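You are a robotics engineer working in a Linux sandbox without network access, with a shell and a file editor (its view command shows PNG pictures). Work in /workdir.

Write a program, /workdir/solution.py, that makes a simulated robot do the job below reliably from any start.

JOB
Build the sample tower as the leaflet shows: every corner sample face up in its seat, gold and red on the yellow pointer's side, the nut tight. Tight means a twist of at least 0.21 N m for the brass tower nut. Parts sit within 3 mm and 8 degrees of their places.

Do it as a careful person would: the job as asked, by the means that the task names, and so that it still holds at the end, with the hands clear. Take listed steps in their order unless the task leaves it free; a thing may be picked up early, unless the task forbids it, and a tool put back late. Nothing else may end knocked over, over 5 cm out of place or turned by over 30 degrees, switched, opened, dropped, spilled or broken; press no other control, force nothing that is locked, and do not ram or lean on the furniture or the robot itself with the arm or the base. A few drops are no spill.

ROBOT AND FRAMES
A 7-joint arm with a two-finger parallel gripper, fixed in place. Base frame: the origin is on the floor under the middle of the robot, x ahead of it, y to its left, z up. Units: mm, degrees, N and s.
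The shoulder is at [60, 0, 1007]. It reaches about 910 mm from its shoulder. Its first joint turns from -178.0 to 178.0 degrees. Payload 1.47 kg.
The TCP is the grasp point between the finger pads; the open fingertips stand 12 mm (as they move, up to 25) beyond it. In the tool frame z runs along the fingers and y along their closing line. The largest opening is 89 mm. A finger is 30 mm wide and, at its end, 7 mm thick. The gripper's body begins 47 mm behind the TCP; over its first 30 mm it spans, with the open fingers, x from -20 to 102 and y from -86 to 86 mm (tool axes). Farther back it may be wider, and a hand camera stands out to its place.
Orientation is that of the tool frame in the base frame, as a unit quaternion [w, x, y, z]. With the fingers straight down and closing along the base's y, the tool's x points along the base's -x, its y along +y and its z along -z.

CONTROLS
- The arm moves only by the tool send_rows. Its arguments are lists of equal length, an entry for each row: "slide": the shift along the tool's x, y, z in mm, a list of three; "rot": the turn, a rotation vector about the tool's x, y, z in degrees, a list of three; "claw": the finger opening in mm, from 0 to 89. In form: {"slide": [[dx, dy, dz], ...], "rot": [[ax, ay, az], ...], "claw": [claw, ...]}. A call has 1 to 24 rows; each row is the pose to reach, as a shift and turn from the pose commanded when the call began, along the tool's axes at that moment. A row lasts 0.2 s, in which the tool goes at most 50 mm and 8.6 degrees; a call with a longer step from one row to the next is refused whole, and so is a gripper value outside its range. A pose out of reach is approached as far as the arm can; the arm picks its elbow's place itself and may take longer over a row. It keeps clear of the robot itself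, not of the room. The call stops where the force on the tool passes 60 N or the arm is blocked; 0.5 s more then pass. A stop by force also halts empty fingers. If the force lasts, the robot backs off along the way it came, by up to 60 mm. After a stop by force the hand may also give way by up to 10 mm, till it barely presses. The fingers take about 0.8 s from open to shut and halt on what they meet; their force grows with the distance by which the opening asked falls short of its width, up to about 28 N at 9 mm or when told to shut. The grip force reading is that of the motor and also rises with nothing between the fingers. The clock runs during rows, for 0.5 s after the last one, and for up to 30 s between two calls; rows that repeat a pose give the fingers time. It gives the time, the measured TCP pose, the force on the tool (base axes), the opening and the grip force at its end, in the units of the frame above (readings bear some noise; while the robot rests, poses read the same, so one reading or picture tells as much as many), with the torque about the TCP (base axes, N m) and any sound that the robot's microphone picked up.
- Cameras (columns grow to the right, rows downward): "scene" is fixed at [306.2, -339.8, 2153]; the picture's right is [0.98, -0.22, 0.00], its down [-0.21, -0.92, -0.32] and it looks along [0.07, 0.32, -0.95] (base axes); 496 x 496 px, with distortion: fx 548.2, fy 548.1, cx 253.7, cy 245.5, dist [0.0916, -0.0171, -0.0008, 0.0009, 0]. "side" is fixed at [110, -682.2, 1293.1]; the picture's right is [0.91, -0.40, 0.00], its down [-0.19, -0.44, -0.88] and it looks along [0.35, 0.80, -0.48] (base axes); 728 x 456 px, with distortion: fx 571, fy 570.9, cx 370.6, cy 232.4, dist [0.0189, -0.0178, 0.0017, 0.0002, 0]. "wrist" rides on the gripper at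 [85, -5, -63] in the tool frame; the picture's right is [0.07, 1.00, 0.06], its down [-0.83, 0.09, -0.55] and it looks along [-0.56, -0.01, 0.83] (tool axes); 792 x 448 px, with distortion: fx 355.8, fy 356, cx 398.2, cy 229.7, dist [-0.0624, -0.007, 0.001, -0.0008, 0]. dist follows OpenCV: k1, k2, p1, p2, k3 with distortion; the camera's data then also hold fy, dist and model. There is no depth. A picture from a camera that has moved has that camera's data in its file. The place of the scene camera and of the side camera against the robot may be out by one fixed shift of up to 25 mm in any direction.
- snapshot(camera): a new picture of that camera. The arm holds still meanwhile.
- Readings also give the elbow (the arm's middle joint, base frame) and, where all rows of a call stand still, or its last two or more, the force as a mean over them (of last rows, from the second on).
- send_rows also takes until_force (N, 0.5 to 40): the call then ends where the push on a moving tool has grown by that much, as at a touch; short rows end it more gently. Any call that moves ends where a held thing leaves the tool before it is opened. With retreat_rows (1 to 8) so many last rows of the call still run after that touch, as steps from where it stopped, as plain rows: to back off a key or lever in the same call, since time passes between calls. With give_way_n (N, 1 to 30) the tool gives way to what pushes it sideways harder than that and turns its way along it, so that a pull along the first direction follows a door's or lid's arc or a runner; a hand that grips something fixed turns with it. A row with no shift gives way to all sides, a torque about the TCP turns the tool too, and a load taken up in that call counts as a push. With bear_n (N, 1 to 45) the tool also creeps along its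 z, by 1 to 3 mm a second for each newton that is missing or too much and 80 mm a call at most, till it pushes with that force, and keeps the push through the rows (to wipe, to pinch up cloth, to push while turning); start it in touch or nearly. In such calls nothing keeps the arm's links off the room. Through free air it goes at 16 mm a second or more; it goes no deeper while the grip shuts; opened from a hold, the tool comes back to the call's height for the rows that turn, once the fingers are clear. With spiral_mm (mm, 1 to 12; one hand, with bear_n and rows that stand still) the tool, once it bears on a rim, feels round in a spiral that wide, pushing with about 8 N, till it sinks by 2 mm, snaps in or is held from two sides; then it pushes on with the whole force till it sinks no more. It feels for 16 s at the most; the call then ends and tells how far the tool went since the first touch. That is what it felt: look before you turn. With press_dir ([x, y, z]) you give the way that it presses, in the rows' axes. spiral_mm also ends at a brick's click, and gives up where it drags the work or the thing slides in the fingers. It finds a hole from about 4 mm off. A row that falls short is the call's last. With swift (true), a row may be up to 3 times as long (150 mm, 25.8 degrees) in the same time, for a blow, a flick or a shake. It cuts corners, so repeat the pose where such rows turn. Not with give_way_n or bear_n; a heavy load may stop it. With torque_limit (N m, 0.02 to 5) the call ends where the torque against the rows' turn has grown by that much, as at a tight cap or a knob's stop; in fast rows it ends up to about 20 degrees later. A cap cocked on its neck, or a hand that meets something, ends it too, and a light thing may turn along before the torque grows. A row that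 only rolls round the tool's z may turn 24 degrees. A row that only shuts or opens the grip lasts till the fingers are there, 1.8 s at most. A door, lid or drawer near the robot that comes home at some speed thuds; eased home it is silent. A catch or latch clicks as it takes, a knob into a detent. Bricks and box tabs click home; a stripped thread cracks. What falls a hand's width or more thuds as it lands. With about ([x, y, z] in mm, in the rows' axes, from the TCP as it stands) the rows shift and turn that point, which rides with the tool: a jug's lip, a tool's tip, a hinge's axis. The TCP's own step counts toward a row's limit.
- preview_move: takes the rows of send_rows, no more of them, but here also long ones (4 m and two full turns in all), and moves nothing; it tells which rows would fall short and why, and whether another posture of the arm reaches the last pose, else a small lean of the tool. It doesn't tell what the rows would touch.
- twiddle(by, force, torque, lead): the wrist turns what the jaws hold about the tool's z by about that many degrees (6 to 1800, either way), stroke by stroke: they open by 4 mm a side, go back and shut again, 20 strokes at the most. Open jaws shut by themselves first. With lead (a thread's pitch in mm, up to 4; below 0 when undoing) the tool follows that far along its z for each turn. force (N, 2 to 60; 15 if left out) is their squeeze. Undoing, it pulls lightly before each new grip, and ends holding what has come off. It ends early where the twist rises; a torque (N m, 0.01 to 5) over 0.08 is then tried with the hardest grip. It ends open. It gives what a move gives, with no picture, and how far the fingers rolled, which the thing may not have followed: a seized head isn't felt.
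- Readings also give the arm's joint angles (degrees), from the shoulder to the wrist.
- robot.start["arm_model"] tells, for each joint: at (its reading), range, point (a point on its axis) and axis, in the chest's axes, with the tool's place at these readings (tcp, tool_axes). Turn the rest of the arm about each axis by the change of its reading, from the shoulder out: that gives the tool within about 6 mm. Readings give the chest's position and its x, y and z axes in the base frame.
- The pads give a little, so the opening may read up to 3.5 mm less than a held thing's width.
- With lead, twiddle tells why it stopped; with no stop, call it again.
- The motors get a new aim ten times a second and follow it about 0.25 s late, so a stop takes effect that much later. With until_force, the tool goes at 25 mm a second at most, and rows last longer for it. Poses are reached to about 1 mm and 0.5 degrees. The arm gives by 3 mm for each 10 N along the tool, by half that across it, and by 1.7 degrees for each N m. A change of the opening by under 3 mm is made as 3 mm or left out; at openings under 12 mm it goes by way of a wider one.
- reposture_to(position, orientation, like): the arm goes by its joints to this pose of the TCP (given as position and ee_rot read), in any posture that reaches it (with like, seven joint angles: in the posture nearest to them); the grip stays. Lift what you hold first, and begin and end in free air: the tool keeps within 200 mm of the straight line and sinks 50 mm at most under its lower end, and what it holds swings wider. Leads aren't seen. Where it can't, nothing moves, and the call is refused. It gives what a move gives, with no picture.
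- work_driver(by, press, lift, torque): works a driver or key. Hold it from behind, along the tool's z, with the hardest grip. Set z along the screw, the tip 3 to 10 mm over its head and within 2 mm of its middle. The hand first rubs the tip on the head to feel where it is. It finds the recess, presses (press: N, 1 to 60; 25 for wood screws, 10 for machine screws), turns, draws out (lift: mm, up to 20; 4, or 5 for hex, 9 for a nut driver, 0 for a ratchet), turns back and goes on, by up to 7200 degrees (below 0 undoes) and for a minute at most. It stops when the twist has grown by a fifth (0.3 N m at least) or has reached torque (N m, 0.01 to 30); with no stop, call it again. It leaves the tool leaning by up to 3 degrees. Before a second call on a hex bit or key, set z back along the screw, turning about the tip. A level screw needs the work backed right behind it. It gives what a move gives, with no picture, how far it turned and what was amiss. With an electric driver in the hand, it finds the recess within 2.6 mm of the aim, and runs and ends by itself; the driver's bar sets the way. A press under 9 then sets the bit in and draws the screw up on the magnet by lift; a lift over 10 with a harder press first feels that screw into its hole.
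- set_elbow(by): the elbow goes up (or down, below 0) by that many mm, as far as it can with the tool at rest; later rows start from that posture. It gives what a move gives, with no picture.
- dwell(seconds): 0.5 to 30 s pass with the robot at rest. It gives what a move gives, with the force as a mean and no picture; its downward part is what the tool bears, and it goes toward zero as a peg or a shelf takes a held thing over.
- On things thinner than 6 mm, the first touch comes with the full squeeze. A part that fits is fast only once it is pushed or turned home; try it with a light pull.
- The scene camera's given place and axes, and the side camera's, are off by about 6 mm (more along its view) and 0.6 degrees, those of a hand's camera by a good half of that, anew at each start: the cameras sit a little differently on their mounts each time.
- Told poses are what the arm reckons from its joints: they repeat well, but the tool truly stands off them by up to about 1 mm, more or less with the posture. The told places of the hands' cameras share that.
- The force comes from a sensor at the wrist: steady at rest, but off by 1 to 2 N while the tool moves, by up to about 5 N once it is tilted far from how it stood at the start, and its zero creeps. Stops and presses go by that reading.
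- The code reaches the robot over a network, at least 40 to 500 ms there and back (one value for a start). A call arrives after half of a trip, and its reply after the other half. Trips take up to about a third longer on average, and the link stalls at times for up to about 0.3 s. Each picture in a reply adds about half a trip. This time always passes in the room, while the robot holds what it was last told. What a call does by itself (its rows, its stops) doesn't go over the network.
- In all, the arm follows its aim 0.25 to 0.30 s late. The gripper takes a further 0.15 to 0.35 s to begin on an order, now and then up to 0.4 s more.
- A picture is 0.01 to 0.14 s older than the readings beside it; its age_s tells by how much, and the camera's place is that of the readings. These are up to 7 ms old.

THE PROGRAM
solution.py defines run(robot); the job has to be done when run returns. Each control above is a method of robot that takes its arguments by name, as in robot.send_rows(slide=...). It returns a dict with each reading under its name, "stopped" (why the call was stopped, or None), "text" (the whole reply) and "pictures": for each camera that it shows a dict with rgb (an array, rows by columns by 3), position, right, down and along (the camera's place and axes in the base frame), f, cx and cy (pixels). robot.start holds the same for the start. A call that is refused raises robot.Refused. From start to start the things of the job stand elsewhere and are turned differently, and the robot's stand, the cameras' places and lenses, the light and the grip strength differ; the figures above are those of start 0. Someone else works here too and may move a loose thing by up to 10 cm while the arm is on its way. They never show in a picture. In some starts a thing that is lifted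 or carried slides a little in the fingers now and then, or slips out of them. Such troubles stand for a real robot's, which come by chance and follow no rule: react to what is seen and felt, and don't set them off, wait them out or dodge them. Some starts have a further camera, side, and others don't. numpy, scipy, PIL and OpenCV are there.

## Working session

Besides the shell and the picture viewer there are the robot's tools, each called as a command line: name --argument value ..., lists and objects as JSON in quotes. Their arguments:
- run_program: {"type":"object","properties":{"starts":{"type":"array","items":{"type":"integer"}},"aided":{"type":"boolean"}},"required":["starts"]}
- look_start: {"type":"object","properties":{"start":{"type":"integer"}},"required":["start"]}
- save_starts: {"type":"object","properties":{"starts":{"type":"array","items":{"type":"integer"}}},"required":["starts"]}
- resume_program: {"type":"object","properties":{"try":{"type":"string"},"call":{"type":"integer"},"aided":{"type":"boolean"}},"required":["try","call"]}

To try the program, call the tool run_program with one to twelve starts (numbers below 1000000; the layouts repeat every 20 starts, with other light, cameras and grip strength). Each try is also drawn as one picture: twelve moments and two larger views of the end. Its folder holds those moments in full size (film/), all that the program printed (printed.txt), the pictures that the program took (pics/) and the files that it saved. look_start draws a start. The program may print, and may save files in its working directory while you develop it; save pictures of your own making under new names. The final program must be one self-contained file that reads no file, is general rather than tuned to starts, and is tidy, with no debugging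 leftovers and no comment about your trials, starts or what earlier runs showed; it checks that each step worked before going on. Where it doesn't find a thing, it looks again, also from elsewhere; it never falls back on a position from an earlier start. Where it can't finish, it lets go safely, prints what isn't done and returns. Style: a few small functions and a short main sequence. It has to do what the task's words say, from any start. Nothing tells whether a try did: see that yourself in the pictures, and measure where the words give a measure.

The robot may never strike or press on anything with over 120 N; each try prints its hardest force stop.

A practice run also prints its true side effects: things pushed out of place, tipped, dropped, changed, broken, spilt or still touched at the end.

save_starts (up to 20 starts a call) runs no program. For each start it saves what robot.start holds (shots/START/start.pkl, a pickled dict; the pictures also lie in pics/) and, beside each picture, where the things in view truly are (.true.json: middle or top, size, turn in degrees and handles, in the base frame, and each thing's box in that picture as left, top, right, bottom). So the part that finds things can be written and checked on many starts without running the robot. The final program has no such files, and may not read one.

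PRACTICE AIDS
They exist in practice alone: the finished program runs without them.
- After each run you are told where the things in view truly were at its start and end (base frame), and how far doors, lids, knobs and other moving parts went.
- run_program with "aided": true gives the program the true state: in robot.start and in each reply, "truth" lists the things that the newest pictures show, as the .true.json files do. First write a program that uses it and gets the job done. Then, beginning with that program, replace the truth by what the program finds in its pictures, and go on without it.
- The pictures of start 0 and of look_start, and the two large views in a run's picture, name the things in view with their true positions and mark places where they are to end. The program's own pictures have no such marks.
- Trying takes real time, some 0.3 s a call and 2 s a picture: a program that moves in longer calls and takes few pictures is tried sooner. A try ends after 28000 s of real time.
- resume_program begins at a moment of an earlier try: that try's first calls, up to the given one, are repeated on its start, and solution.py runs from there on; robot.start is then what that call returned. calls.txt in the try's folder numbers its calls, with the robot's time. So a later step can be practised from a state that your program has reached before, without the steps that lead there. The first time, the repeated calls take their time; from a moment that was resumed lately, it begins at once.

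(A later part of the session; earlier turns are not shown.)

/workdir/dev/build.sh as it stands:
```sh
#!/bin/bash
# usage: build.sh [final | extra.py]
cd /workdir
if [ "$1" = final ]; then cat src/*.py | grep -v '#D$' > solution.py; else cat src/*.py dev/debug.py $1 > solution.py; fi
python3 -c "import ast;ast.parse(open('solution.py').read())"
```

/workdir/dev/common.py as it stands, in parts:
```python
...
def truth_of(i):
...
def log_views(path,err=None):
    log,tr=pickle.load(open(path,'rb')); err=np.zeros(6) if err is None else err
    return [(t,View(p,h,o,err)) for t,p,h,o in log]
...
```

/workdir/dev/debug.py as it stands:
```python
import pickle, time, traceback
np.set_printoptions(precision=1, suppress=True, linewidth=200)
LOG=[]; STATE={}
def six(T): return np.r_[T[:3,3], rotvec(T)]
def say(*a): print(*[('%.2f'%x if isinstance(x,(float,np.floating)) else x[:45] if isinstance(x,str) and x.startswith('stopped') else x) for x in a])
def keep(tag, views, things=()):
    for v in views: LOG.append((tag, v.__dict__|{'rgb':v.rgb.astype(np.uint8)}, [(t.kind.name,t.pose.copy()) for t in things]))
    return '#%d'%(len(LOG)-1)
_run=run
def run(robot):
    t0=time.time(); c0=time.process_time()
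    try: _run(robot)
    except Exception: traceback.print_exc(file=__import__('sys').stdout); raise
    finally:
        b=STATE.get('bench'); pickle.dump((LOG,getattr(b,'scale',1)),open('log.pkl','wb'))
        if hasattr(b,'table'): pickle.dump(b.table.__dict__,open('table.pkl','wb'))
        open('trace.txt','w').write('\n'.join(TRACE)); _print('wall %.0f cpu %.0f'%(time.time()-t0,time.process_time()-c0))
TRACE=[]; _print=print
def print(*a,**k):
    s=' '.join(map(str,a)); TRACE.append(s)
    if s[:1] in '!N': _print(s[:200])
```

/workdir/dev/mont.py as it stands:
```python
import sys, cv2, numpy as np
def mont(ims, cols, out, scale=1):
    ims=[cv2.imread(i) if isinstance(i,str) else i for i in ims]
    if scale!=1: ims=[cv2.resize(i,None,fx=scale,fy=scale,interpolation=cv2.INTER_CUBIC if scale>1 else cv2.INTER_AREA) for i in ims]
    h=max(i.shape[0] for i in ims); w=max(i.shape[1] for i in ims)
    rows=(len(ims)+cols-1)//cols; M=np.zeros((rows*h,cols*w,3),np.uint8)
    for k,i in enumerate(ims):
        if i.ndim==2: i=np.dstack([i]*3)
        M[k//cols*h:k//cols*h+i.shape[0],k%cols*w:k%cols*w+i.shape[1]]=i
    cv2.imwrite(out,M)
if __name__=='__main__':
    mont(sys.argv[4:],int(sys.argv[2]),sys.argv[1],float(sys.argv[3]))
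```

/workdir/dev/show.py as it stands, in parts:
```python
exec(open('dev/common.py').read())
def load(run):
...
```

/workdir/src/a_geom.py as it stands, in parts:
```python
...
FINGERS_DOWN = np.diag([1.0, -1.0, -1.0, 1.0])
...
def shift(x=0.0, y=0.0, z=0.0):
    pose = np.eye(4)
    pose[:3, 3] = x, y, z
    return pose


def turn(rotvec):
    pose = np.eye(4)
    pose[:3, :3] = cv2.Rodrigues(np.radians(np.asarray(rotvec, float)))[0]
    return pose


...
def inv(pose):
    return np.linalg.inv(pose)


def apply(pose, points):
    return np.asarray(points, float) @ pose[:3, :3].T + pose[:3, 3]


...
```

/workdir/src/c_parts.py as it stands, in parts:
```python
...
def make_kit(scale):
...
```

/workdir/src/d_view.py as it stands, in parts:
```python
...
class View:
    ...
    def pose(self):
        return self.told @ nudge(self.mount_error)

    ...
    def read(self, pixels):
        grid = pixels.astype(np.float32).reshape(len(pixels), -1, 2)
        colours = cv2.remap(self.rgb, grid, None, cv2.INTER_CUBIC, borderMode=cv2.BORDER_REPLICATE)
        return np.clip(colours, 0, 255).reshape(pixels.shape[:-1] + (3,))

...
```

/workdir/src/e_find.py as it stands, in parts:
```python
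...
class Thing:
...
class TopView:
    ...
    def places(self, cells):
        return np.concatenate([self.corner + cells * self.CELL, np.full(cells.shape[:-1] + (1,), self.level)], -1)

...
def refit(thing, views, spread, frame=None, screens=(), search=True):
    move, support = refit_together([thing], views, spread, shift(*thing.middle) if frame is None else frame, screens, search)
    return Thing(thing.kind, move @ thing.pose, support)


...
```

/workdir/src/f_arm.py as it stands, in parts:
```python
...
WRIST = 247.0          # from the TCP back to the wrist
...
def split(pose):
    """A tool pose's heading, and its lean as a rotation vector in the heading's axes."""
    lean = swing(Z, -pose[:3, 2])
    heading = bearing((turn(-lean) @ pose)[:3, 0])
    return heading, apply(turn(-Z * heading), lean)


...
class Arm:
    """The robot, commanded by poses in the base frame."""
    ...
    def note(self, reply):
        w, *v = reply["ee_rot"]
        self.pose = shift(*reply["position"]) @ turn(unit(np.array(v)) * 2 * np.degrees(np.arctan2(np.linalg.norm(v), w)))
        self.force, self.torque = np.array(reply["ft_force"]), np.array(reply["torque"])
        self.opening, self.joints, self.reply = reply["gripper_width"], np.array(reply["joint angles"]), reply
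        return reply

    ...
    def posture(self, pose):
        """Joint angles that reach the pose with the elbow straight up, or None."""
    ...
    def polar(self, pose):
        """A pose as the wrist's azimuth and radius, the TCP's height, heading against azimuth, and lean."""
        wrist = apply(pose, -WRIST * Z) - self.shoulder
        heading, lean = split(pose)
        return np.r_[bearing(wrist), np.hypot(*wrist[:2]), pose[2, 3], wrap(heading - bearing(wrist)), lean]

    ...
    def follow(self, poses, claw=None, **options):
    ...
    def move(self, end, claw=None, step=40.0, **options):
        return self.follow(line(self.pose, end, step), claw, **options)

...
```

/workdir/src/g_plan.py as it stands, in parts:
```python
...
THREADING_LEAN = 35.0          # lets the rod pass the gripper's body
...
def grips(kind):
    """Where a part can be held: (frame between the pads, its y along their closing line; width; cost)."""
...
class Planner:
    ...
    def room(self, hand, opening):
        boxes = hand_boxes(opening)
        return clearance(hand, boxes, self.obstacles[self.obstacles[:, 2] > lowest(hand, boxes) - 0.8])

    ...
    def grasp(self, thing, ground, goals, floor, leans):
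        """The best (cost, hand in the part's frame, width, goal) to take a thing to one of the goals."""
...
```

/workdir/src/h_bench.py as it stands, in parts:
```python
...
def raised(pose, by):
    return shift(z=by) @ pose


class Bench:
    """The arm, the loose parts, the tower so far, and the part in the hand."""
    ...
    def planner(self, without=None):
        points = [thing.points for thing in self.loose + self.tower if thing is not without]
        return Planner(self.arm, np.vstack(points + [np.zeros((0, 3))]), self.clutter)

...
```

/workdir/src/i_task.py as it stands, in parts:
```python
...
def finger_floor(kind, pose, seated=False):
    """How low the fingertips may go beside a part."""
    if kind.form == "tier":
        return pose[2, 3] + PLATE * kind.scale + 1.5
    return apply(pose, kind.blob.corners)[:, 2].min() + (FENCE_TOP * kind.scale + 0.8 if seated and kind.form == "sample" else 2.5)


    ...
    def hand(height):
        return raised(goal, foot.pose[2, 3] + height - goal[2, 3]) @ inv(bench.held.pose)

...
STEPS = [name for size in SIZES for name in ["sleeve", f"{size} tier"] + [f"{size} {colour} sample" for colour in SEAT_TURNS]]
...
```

resume_program --try "011_start0" --call 454

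```text
start 0: the program ran to its end; ended at 988 s after 27 calls; force stops 0; side effects: none; picture: runs/013_start0/film.png
truly, at the start (base frame, mm): tower foot middle [438.0, 200.0, 839.0], turned -83.0 degrees; black sleeve middle [199.0, 603.0, 764.0], turned -172.0 degrees; large tier middle [432.0, 577.0, 764.0], turned -173.0 degrees; large gold corner sample middle [446.0, 13.0, 761.0], turned -21.0 degrees; large red corner sample middle [589.0, 95.0, 761.0], turned -135.0 degrees; large blue corner sample middle [362.0, -15.0, 761.0], turned -25.0 degrees; large white corner sample middle [525.0, 53.0, 761.0], turned -31.0 degrees; black sleeve middle [179.0, 507.0, 764.0], turned 48.0 degrees; medium tier middle [276.0, 345.0, 764.0], turned -160.0 degrees; medium gold corner sample middle [632.0, -72.0, 761.0], turned -80.0 degrees; medium red corner sample middle [406.0, -124.0, 761.0], turned -28.0 degrees; medium blue corner sample middle [535.0, -75.0, 761.0], turned 174.0 degrees; medium white corner sample middle [473.0, -84.0, 761.0], turned -27.0 degrees; black sleeve middle [247.0, 457.0, 764.0], turned -169.0 degrees; small tier middle [449.0, 380.0, 764.0], turned 8.0 degrees; small gold corner sample middle [562.0, -212.0, 760.0], turned -103.0 degrees
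truly, at the end (base frame, mm): tower foot middle [439.0, 200.0, 839.0], turned -84.0 degrees; large tier middle [453.0, 202.0, 795.0], turned 96.0 degrees; large gold corner sample middle [404.0, 241.0, 798.0], turned -84.0 degrees; large red corner sample middle [414.0, 153.0, 798.0], turned 6.0 degrees; large blue corner sample middle [501.0, 164.0, 798.0], turned 96.0 degrees; large white corner sample middle [492.0, 251.0, 798.0], turned -173.0 degrees; medium tier middle [453.0, 202.0, 841.0], turned -177.0 degrees; medium gold corner sample middle [415.0, 235.0, 843.0], turned -87.0 degrees; medium red corner sample middle [419.0, 164.0, 843.0], turned 3.0 degrees; medium blue corner sample middle [490.0, 169.0, 843.0], turned 93.0 degrees; medium white corner sample middle [487.0, 238.0, 843.0], turned -177.0 degrees; small tier middle [453.0, 202.0, 887.0], turned -85.0 degrees; small gold corner sample middle [423.0, 226.0, 888.0], turned -85.0 degrees; small red corner sample middle [428.0, 172.0, 888.0], turned 4.0 degrees; small blue corner sample middle [483.0, 177.0, 888.0], turned 96.0 degrees; small white corner sample middle [477.0, 232.0, 888.0], turned -175.0 degrees
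['t: 882.4', 'mean force: [0.78, -0.1, -0.55]', 'torque: [-0.02, 0.16, -0.02]', 'gripper_width: 45.6', 'fingers rolled: 1020.0', 'strokes: 7'] [  1.1   0.3   4.7  -0.3  -0.1 120.8]
['t: 957.5', 'mean force: [0.73, 0.18, -0.51]', 'torque: [-0.02, 0.14, 0.0]', 'gripper_width: 45.9', 'fingers rolled: 823.0', 'strokes: 7', 'stopped: the twist at the wrist rose to the torque asked for'] [ 1.4  1.1  6.5 -0.6 -0.5 22.2]
['t: 961.8', 'mean force: [-7.76, -3.51, 15.83]', 'torque: [-0.05, 0.34, 0.01]', 'gripper_width: 30.5'] [ 1.3 -2.   9.1  0.4 -0.2 -0.1]
['t: 963.4', 'mean force: [-7.14, -3.95, 17.64]', 'torque: [-0.12, 0.42, 0.06]', 'gripper_width: 30.5'] [ 1.3 -2.   9.2  0.5 -0.2  2.8]
['t: 965.0', 'mean force: [-5.69, -2.06, 16.88]', 'torque: [-0.11, 0.4, 0.04]', 'gripper_width: 30.5'] [ 1.1 -2.3  9.3  0.8  0.1  5.9]
['t: 966.6', 'mean force: [-5.6, -1.81, 17.0]', 'torque: [-0.13, 0.46, 0.06]', 'gripper_width: 30.5'] [ 1.2 -2.4  9.4  0.7 -0.   8.5]
['t: 968.3', 'mean force: [-6.34, -2.48, 16.91]', 'torque: [-0.1, 0.3, 0.06]', 'gripper_width: 30.5'] [ 1.2 -2.6  9.5  0.4  0.1 11.9]
['t: 969.9', 'mean force: [-5.76, -2.11, 15.95]', 'torque: [-0.15, 0.37, 0.07]', 'gripper_width: 30.5'] [ 1.2 -2.7 10.3  0.4  0.  14.9]
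['t: 971.5', 'mean force: [-2.76, -1.52, 12.51]', 'torque: [-0.1, 0.35, 0.14]', 'gripper_width: 30.5'] [ 1.3 -2.7 11.3  0.2  0.1 17.8]
['t: 973.1', 'mean force: [-1.18, -0.88, 11.27]', 'torque: [-0.13, 0.29, 0.03]', 'gripper_width: 30.5'] [ 1.3 -2.7 12.2  0.7  0.2 20.8]
['t: 974.7', 'mean force: [0.32, -0.21, 9.14]', 'torque: [-0.2, 0.28, 0.09]', 'gripper_width: 30.5'] [ 1.3 -3.  13.   0.4 -0.  23.9]
['t: 976.4', 'mean force: [1.23, 0.27, 7.04]', 'torque: [-0.1, 0.35, 0.02]', 'gripper_width: 30.0'] [ 1.3 -3.  13.4  0.4 -0.1 27. ]
['t: 978.0', 'mean force: [1.35, 0.0, 7.14]', 'torque: [-0.17, 0.25, 0.16]', 'gripper_width: 29.7'] [ 1.  -3.3 13.4  0.4 -0.1 29.6]
['t: 979.6', 'mean force: [1.35, 0.18, 7.34]', 'torque: [-0.08, 0.34, 0.18]', 'gripper_width: 29.7'] [ 0.9 -3.5 13.6  0.4  0.  32.6]
['t: 981.2', 'mean force: [1.06, -0.2, 7.21]', 'torque: [-0.13, 0.29, 0.28]', 'gripper_width: 29.7'] [ 0.9 -3.6 13.8  0.4  0.  35.6]
['t: 982.8', 'mean force: [1.84, 0.11, 7.43]', 'torque: [-0.03, 0.42, 0.18]', 'gripper_width: 30.0'] [ 0.8 -3.7 13.9  0.5  0.1 38.6]
['t: 984.4', 'mean force: [1.78, -0.2, 5.17]', 'torque: [0.02, 0.21, 0.23]', 'gripper_width: 30.0'] [ 1.  -3.6 14.2  0.3 -0.  41.4]
wall 310 cpu 0
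```

```bash
cd /workdir; cat > dev/e4.py <<'E'
def _run(robot):
    arm=Arm(robot); p0=arm.pose
    def yaw():
        tr=robot.snapshot(camera='scene')['truth']; tr=tr['things'] if isinstance(tr,dict) else tr
        return [(t['name'][6:],t['centre'],t['yaw']) for t in tr if t['name'] in('tower foot','tower knob') or 'nut' in t['name']]
    def rep(o): arm.note(o); _print([l[:70] for l in o['text'].split('\n') if l.startswith(('t:','fing','stop','sound'))], six(inv(p0)@arm.pose),yaw())
    def ramp_(step,n,claw=0):
        P=arm.pose; arm.follow([P]*4,claw,give_way_n=2); P=arm.pose; out=[]
        for k in range(n+1):
            arm.follow([P@turn(Z*step*k)]); T=[arm.torque[2]]+[robot.dwell(seconds=0.5)['torque'][2] for _ in range(3)]
            out.append('%d:%.2f/%.1f'%(step*k,np.mean(T),arm.opening))
        _print(' '.join(out),arm.force,np.std(T),yaw()); arm.follow([arm.pose]*3,45)
    for k in range(3):
        o=robot.twiddle(by=1800,force=8,torque=0.07,lead=1.5); rep(o)
        if o['stopped']: break
    ramp_(5,14); ramp_(-4,15)
    rep(robot.twiddle(by=120,force=30,torque=0.3,lead=1.5)); ramp_(1,6); ramp_(-4,15)
    rep(robot.twiddle(by=120,force=30,torque=0.24,lead=1.5)); ramp_(1,6)
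    arm.move(raised(arm.pose,60))
E
dev/build.sh dev/e4.py
```

```text
(no output)
```

resume_program --try "011_start0" --call 454 --aided true

```text
start 0: the program ran to its end; ended at 1256 s after 269 calls; force stops 0; side effects: none; picture: runs/014_start0/film.png
truly, at the start (base frame, mm): tower foot middle [438.0, 200.0, 839.0], turned -83.0 degrees; black sleeve middle [199.0, 603.0, 764.0], turned -172.0 degrees; large tier middle [432.0, 577.0, 764.0], turned -173.0 degrees; large gold corner sample middle [446.0, 13.0, 761.0], turned -21.0 degrees; large red corner sample middle [589.0, 95.0, 761.0], turned -135.0 degrees; large blue corner sample middle [362.0, -15.0, 761.0], turned -25.0 degrees; large white corner sample middle [525.0, 53.0, 761.0], turned -31.0 degrees; black sleeve middle [179.0, 507.0, 764.0], turned 48.0 degrees; medium tier middle [276.0, 345.0, 764.0], turned -160.0 degrees; medium gold corner sample middle [632.0, -72.0, 761.0], turned -80.0 degrees; medium red corner sample middle [406.0, -124.0, 761.0], turned -28.0 degrees; medium blue corner sample middle [535.0, -75.0, 761.0], turned 174.0 degrees; medium white corner sample middle [473.0, -84.0, 761.0], turned -27.0 degrees; black sleeve middle [247.0, 457.0, 764.0], turned -169.0 degrees; small tier middle [449.0, 380.0, 764.0], turned 8.0 degrees; small gold corner sample middle [562.0, -212.0, 760.0], turned -103.0 degrees
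truly, at the end (base frame, mm): tower foot middle [437.0, 201.0, 839.0], turned -94.0 degrees; large tier middle [451.0, 201.0, 795.0], turned 87.0 degrees; large gold corner sample middle [410.0, 246.0, 798.0], turned -93.0 degrees; large red corner sample middle [405.0, 159.0, 798.0], turned -3.0 degrees; large blue corner sample middle [493.0, 155.0, 798.0], turned 87.0 degrees; large white corner sample middle [498.0, 242.0, 798.0], turned 177.0 degrees; medium tier middle [451.0, 200.0, 841.0], turned 174.0 degrees; medium gold corner sample middle [420.0, 239.0, 843.0], turned -96.0 degrees; medium red corner sample middle [413.0, 169.0, 843.0], turned -6.0 degrees; medium blue corner sample middle [483.0, 161.0, 843.0], turned 84.0 degrees; medium white corner sample middle [490.0, 231.0, 843.0], turned 174.0 degrees; small tier middle [451.0, 201.0, 887.0], turned -93.0 degrees; small gold corner sample middle [426.0, 229.0, 888.0], turned -93.0 degrees; small red corner sample middle [422.0, 174.0, 888.0], turned -3.0 degrees; small blue corner sample middle [478.0, 171.0, 888.0], turned 87.0 degrees; small white corner sample middle [480.0, 226.0, 888.0], turned 177.0 degrees
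['t: 882.4', 'fingers rolled: 1020.0'] [  1.1   0.3   4.7  -0.3  -0.1 120.8] [('foot', [437.0, 200.0, 839.0], -83.0)]
['t: 956.1', 'fingers rolled: 848.0', 'stopped: the twist at the wrist rose to the torque asked for'] [ 1.1  0.4  7.  -1.1  0.1 31.3] [('foot', [437.0, 200.0, 839.0], -83.0)]
0:0.04/30.0 5:0.14/30.0 10:0.21/30.0 15:0.17/30.0 20:0.10/30.0 25:0.03/30.0 30:0.01/30.0 35:0.11/30.0 40:0.05/30.0 45:-0.01/30.0 50:-0.01/30.0 55:0.07/30.0 60:0.14/30.0 65:0.09/30.0 70:0.10/30.0 [ 0.2  0.8 -5. ] 0.029474565306378993 [('foot', [440.0, 210.0, 839.0], -130.0)]
0:0.02/30.0 -4:-0.17/30.0 -8:-0.19/30.0 -12:-0.16/30.0 -16:-0.07/30.0 -20:-0.07/30.0 -24:-0.05/30.0 -28:-0.03/30.0 -32:-0.02/30.0 -36:-0.03/30.0 -40:-0.04/30.0 -44:-0.05/30.0 -48:-0.04/30.0 -52:-0.08/30.0 -56:-0.12/30.0 -60:-0.08/30.0 [-1.  -2.9 -0.5] 0.03391164991562634 [('foot', [437.0, 201.0, 839.0], -91.0)]
['t: 1106.4', 'fingers rolled: 1.0', 'stopped: the twist at the wrist rose to the torque asked for'] [ 1.4  0.3  7.5 -0.9 -0.4 54.2] [('foot', [437.0, 201.0, 839.0], -91.0)]
0:-0.04/30.0 1:0.13/30.0 2:0.16/30.0 3:0.18/30.0 4:0.19/30.0 5:0.16/30.0 6:0.17/30.0 [ 1.9 -1.3 -0.6] 0.08031189202104505 [('foot', [436.0, 201.0, 839.0], -92.0)]
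0:0.04/30.0 -4:-0.16/30.0 -8:-0.07/30.0 -12:-0.06/30.0 -16:-0.03/30.0 -20:-0.04/30.0 -24:-0.03/30.0 -28:-0.02/30.0 -32:-0.02/30.0 -36:-0.01/30.0 -40:-0.02/30.0 -44:-0.00/30.0 -48:-0.01/30.0 -52:-0.01/30.0 -56:-0.03/30.0 -60:-0.02/30.0 [ 2.1 -0.9  4. ] 0.017853571071357127 [('foot', [437.0, 201.0, 839.0], -91.0)]
['t: 1222.8', 'fingers rolled: 53.0', 'stopped: the twist at the wrist rose to the torque asked for'] [ 1.3  0.6  7.5 -0.7 -1.2 12.2] [('foot', [437.0, 202.0, 839.0], -93.0)]
0:0.02/30.0 1:0.15/30.0 2:0.19/30.0 3:0.21/29.7 4:0.14/29.7 5:0.16/29.7 6:0.17/29.7 [ 0.7  0.3 -0.4] 0.05612486080160912 [('foot', [437.0, 201.0, 839.0], -94.0)]
wall 932 cpu 1
```

```bash
cd /workdir
cat > dev/e4.py <<'E'
def _run(robot):
    arm=Arm(robot); p0=arm.pose
    def yaw():
        tr=robot.snapshot(camera='wrist')['truth']; tr=tr['things'] if isinstance(tr,dict) else tr
        return [(t['name'][6:],t['centre'],t['yaw']) for t in tr if t['name'] in('tower foot','tower knob','small tier') or 'nut' in t['name']]
    def rep(o): arm.note(o); _print([l[:70] for l in o['text'].split('\n') if l.startswith(('t:','fing','stop','sound'))], six(inv(p0)@arm.pose),yaw())
    def tw(lim,push,step=1.5):
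        P=arm.pose; arm.follow([P]*4,0); arm.follow([P]*3,bear_n=push); P=arm.pose
        o=arm.follow([P@turn(Z*step*k) for k in range(1,25)],bear_n=push,torque_limit=lim)
        _print(lim,push,(o['stopped'] or '')[:60],six(inv(P)@arm.pose),arm.force,arm.torque[2],[k for k in o if 'sound' in k or 'hear' in k]); arm.follow([arm.pose]*3,45)
        arm.move(raised(arm.pose,z0-arm.pose[2,3])); _print('    ',yaw())
    for k in range(3):
        o=robot.twiddle(by=1800,force=8,torque=0.07,lead=1.5); rep(o)
        if o['stopped']: break
    z0=arm.pose[2,3]
    for lim,push in((.25,8),(.32,8),(.32,8),(.4,8),(.5,10),(.65,10)): tw(lim,push)
    P=arm.pose; arm.follow([P]*4,0); arm.follow([raised(P,5)]*4); _print('lift',arm.force); arm.follow([P]*2); arm.follow([P]*3,45)
    arm.move(raised(arm.pose,60))
E
dev/build.sh dev/e4.py
```

```text
(no output)
```

resume_program --try "011_start0" --call 454 --aided true

```text
start 0: the program ran to its end; ended at 1024 s after 46 calls; force stops 0; side effects: none; picture: runs/015_start0/film.png
truly, at the start (base frame, mm): tower foot middle [438.0, 200.0, 839.0], turned -83.0 degrees; black sleeve middle [199.0, 603.0, 764.0], turned -172.0 degrees; large tier middle [432.0, 577.0, 764.0], turned -173.0 degrees; large gold corner sample middle [446.0, 13.0, 761.0], turned -21.0 degrees; large red corner sample middle [589.0, 95.0, 761.0], turned -135.0 degrees; large blue corner sample middle [362.0, -15.0, 761.0], turned -25.0 degrees; large white corner sample middle [525.0, 53.0, 761.0], turned -31.0 degrees; black sleeve middle [179.0, 507.0, 764.0], turned 48.0 degrees; medium tier middle [276.0, 345.0, 764.0], turned -160.0 degrees; medium gold corner sample middle [632.0, -72.0, 761.0], turned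 -80.0 degrees; medium red corner sample middle [406.0, -124.0, 761.0], turned -28.0 degrees; medium blue corner sample middle [535.0, -75.0, 761.0], turned 174.0 degrees; medium white corner sample middle [473.0, -84.0, 761.0], turned -27.0 degrees; black sleeve middle [247.0, 457.0, 764.0], turned -169.0 degrees; small tier middle [449.0, 380.0, 764.0], turned 8.0 degrees; small gold corner sample middle [562.0, -212.0, 760.0], turned -103.0 degrees
truly, at the end (base frame, mm): tower foot middle [440.0, 205.0, 839.0], turned -92.0 degrees; large tier middle [454.0, 205.0, 795.0], turned 88.0 degrees; large gold corner sample middle [411.0, 251.0, 798.0], turned -92.0 degrees; large red corner sample middle [409.0, 162.0, 798.0], turned -2.0 degrees; large blue corner sample middle [496.0, 160.0, 798.0], turned 88.0 degrees; large white corner sample middle [500.0, 247.0, 798.0], turned 178.0 degrees; medium tier middle [454.0, 205.0, 841.0], turned 174.0 degrees; medium gold corner sample middle [422.0, 243.0, 843.0], turned -96.0 degrees; medium red corner sample middle [415.0, 173.0, 843.0], turned -6.0 degrees; medium blue corner sample middle [485.0, 166.0, 843.0], turned 84.0 degrees; medium white corner sample middle [493.0, 235.0, 843.0], turned 174.0 degrees; small tier middle [454.0, 204.0, 886.0], turned -94.0 degrees; small gold corner sample middle [429.0, 233.0, 888.0], turned -94.0 degrees; small red corner sample middle [425.0, 179.0, 888.0], turned -5.0 degrees; small blue corner sample middle [480.0, 175.0, 888.0], turned 86.0 degrees; small white corner sample middle [483.0, 230.0, 888.0], turned 176.0 degrees
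['t: 882.4', 'fingers rolled: 1020.0'] [  1.1   0.3   4.7  -0.3  -0.1 120.8] [('foot', [437.0, 200.0, 839.0], -83.0), ('tier', [451.0, 201.0, 887.0], -83.0)]
['t: 955.3', 'fingers rolled: 848.0', 'stopped: the twist at the wrist rose to the torque asked for'] [ 1.1  0.9  8.3 -1.2 -0.2 31.3] [('foot', [437.0, 200.0, 839.0], -83.0), ('tier', [451.0, 201.0, 887.0], -83.0)]
0.25 8 stopped in row 5: the torque grew by the amount asked; the c [-0.1 -0.   0.1  0.   0.1  5.4] [ 0.2  0.7 -0.7] -0.19 []
     [('foot', [437.0, 200.0, 839.0], -83.0), ('tier', [451.0, 201.0, 887.0], -83.0)]
0.32 8 stopped in row 5: the torque grew by the amount asked; the c [-0.8 -0.3  0.4  0.   0.1  5.6] [ 1.9  1.2 -0.5] -0.17 []
     [('foot', [437.0, 200.0, 839.0], -84.0), ('tier', [451.0, 201.0, 887.0], -84.0)]
0.32 8 stopped in row 3: the torque grew by the amount asked; the c [-0.4 -0.2  0.1  0.1 -0.1  1.2] [ 0.8  0.7 -0.6] -0.23 []
     [('foot', [437.0, 201.0, 839.0], -84.0), ('tier', [451.0, 202.0, 887.0], -84.0)]
0.4 8 stopped in row 11: the torque grew by the amount asked; the  [-0.6 -0.3  0.5 -0.3 -0.5 14.3] [ 0.5  1.1 -0.2] -0.11 []
     [('foot', [437.0, 201.0, 839.0], -85.0), ('tier', [452.0, 202.0, 886.0], -85.0)]
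0.5 10  [-1.5 -0.6  1.2 -0.3 -0.3 35.3] [-2.3 -1.6 10.2] 0.43 []
     [('foot', [438.0, 203.0, 839.0], -86.0), ('tier', [452.0, 203.0, 886.0], -88.0)]
0.65 10  [-0.3  1.9  0.5  0.   0.  35.2] [-3.6  3.9  9.2] 0.28 []
     [('foot', [440.0, 206.0, 839.0], -92.0), ('tier', [454.0, 205.0, 886.0], -94.0)]
lift [ 3.   4.4 -0.9]
wall 427 cpu 0
```

```bash
cd /workdir
cat > dev/t_plan.py <<'E'
exec(open('dev/common.py').read())
class FakeR(Fake):
    def snapshot(s,camera): return s.start
for i in range(20):
    tr,s=truth_of(i); kit=make_kit(s); b=Bench(FakeR(i)); b.kit=kit; b.scale=s
    b.tower=[Thing(kit['foot'],P) for n,P,tl in tr if n=='foot']; b.loose=[Thing(kit[n],P) for n,P,tl in tr if n!='foot']
    for t,(n,P,tl) in zip(b.loose,[x for x in tr if x[0]!='foot']):
        if tl>60: t.pose=P@t.kind.rests[1][0]
    out=[]
    for name in STEPS:
        kind=kit[name]; c=[t for t in b.loose if t.kind is kind]; goals=places(b,kind)
        if c:
            part=c[0]; leans=[THREADING_LEAN] if kind.form in ("sleeve","tier") else [0]
            cost,hold,w,goal=b.planner(part).grasp(part,finger_floor(kind,part.pose),goals,finger_floor(kind,goals[0],True)+.1,leans)
            if cost>1.5: out.append('%s %.1f r%d'%(name.replace(' sample',''),cost,np.linalg.norm((part.middle-b.arm.shoulder)[:2]))+('' if hold is None else ' j7 %d/%d j6 %d room %.0f/%.0f'%(b.arm.posture(part.pose@hold)[6],b.arm.posture(goal@hold)[6],b.arm.posture(part.pose@hold)[5],b.planner(part).room(part.pose@hold,w+6),b.planner(part).room(goal@hold,w+4))))
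            b.loose.remove(part)
        b.tower.append(Thing(kind,goals[0]))
    print(i,'foot r%d'%np.linalg.norm((b.tower[0].middle-b.arm.shoulder)[:2]),out)
E
python3 dev/t_plan.py; python3 - <<'E'
exec(open('dev/common.py').read())
LV=log_views('runs/009_start114/log.pkl',np.array([-2.24,.86,-.33,.3,.37,0])); kit=make_kit(1); f=[Thing(kit['foot'],P) for n,P,t in truth_of(114)[0] if n=='foot'][0]
print([(g,int(np.linalg.norm(v.hand[:3,3]-f.middle)),round(float(refit(f,[v],(1,1,1,0,0,1)).score),2)) for g,v in LV])
E
```

```text
0 foot r441 ['large blue 1.6 r302 j7 108/12 j6 24 room 19/9', 'large gold 1.6 r386 j7 24/120 j6 26 room 27/9', 'medium red 2.0 r367 j7 8/18 j6 26 room 30/6']
1 foot r406 ['large white 1.7 r243 j7 29/2 j6 22 room 8/22', 'large gold 2.4 r330 j7 20/-82 j6 24 room 7/10', 'medium gold 2.3 r324 j7 16/95 j6 23 room 30/6', 'small gold 1.9 r440 j7 44/93 j6 30 room 30/4']
2 foot r539 ['large tier inf r838']
3 foot r455 ['large white 2.2 r300 j7 -33/119 j6 24 room 13/18', 'medium gold 1.6 r362 j7 87/27 j6 27 room 30/5', 'small gold 2.0 r386 j7 -45/28 j6 28 room 30/3']
4 foot r554 ['sleeve 7.4 r695 j7 103/53 j6 75 room 30/9', 'small tier 173.2 r661 j7 69/-57 j6 55 room -17/9', 'small gold 1.5 r453 j7 -75/9 j6 33 room 30/3']
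5 foot r611 ['large tier inf r840']
6 foot r555 ['sleeve 1.6 r662 j7 89/-44 j6 14 room 5/7']
7 foot r391 ['large white 1.5 r317 j7 -17/-54 j6 24 room 11/18', 'large blue 1.9 r255 j7 -54/21 j6 24 room 30/8', 'large red 2.2 r381 j7 -43/114 j6 27 room 9/8', 'medium blue 1.7 r420 j7 118/23 j6 29 room 12/5', 'medium red 2.9 r307 j7 36/30 j6 24 room 6/5', 'medium gold 2.1 r349 j7 36/-49 j6 26 room 30/5', 'small gold 3.1 r325 j7 107/-52 j6 23 room 30/3']
8 foot r563 ['small gold 1.7 r405 j7 68/-39 j6 28 room 30/4']
9 foot r488 ['large white 1.6 r283 j7 45/-58 j6 24 room 9/19', 'medium gold 1.9 r319 j7 -1/107 j6 26 room 30/5']
10 foot r477 ['large red 2.1 r297 j7 15/117 j6 24 room 20/9', 'medium red 2.0 r316 j7 93/-61 j6 25 room 30/6', 'small gold 1.9 r410 j7 -50/128 j6 29 room 30/4']
11 foot r584 ['small gold 2.0 r411 j7 -113/-52 j6 26 room 30/3']
12 foot r485 ['large white 1.5 r364 j7 53/-4 j6 27 room 13/13', 'large blue 1.5 r296 j7 49/70 j6 23 room 13/22', 'medium red 1.5 r322 j7 -5/68 j6 25 room 30/6']
13 foot r488 ['small gold 2.4 r348 j7 -64/20 j6 23 room 30/4']
14 foot r438 ['large blue 1.7 r340 j7 59/-101 j6 21 room 8/13', 'large gold 1.7 r386 j7 33/-84 j6 26 room 29/9', 'medium gold 1.8 r383 j7 -54/-86 j6 25 room 30/5', 'small gold 1.7 r472 j7 34/91 j6 30 room 30/3']
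15 foot r594 ['small tier 126.2 r696 j7 71/-48 j6 65 room -12/10']
16 foot r536 ['large tier 2.3 r853 j7 167/61 j6 31 room 28/8', 'medium red 4.0 r450 j7 14/-71 j6 29 room 1/5', 'small gold 2.1 r368 j7 0/111 j6 27 room 30/3']
17 foot r540 ['small tier inf r717']
18 foot r410 ['large white 1.7 r420 j7 86/44 j6 28 room 18/13', 'large blue 1.8 r247 j7 12/-37 j6 23 room 20/19', 'large gold 2.0 r343 j7 128/31 j6 24 room 30/9', 'medium white 2.4 r327 j7 10/43 j6 24 room 16/6', 'small gold 1.6 r449 j7 -77/35 j6 32 room 30/3']
19 foot r555 []
[('survey', 448, 0.84), ('survey', 302, 0.92), ('survey', 320, 0.87), ('survey', 270, 0.91), ('survey', 361, 0.9), ('survey', 394, 0.83), ('survey', 552, 0.0), ('survey', 614, 0.0), ('cal', 285, 0.91), ('cal', 286, 0.84), ('cal', 286, 0.82), ('cal', 275, 0.9), ('cal', 276, 0.76), ('cal', 276, 0.85), ('foot', 160, 0.33), ('foot', 159, 0.34), ('foot', 159, 0.29), ('smp', 293, 0.0), ('smp', 290, 0.32)]
```

```bash
cd /workdir; cat > /tmp/p.py <<'E'
exec(open('dev/common.py').read())
class FakeR(Fake):
    def snapshot(s,camera): return s.start
for i,name in ((2,'large tier'),(5,'large tier'),(16,'large tier'),(17,'small tier'),(15,'small tier'),(4,'small tier')):
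    tr,s=truth_of(i); kit=make_kit(s); arm=Arm(FakeR(i)); P=[P for n,P,t in tr if n==name][0]; print(i,name)
    for F,w,c in grips(kit[name]):
        h=P@F@turn(Y*35)@FINGERS_DOWN@shift(z=-20); print('   ',arm.polar(h)[3].round(),np.linalg.norm(apply(h,-WRIST*Z)-arm.shoulder).round(),arm.posture(h))
ims=[cv2.imread(glob.glob(f'shots/{i}/pics/*scene.png')[0]) for i in (2,5,16,17,15,4)]; mont(ims,3,'v/a.png',.9)
E
python3 /tmp/p.py
```

```text
2 large tier
    35.0 959.0 None
    -131.0 730.0 None
    122.0 747.0 None
    -42.0 947.0 None
5 large tier
    42.0 948.0 None
    -122.0 750.0 None
    132.0 731.0 None
    -35.0 962.0 None
16 large tier
    -172.0 702.0 [ 61.15  77.19   0.    38.9    8.03  29.34 167.35]
    5.0 1006.0 None
    -74.0 884.0 None
    86.0 851.0 None
17 small tier
    -72.0 751.0 None
    85.0 716.0 None
    6.0 870.0 None
    -171.0 566.0 [ 23.12  44.4    0.    97.8   37.87   3.63 139.  ]
15 small tier
    68.0 741.0 None
    -88.0 685.0 [30.62 59.35  0.   61.29 39.06 65.53 70.96]
    166.0 547.0 [  38.13   41.65    0.    100.64  -54.54    5.01 -119.71]
    -9.0 848.0 None
4 small tier
    158.0 516.0 [ 33.69  36.47   0.   106.48 -70.31   8.28 -98.6 ]
    -14.0 809.0 None
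    -93.0 634.0 [26.03 47.71  0.   81.82 43.87 55.39 68.71]
    62.0 720.0 None
```

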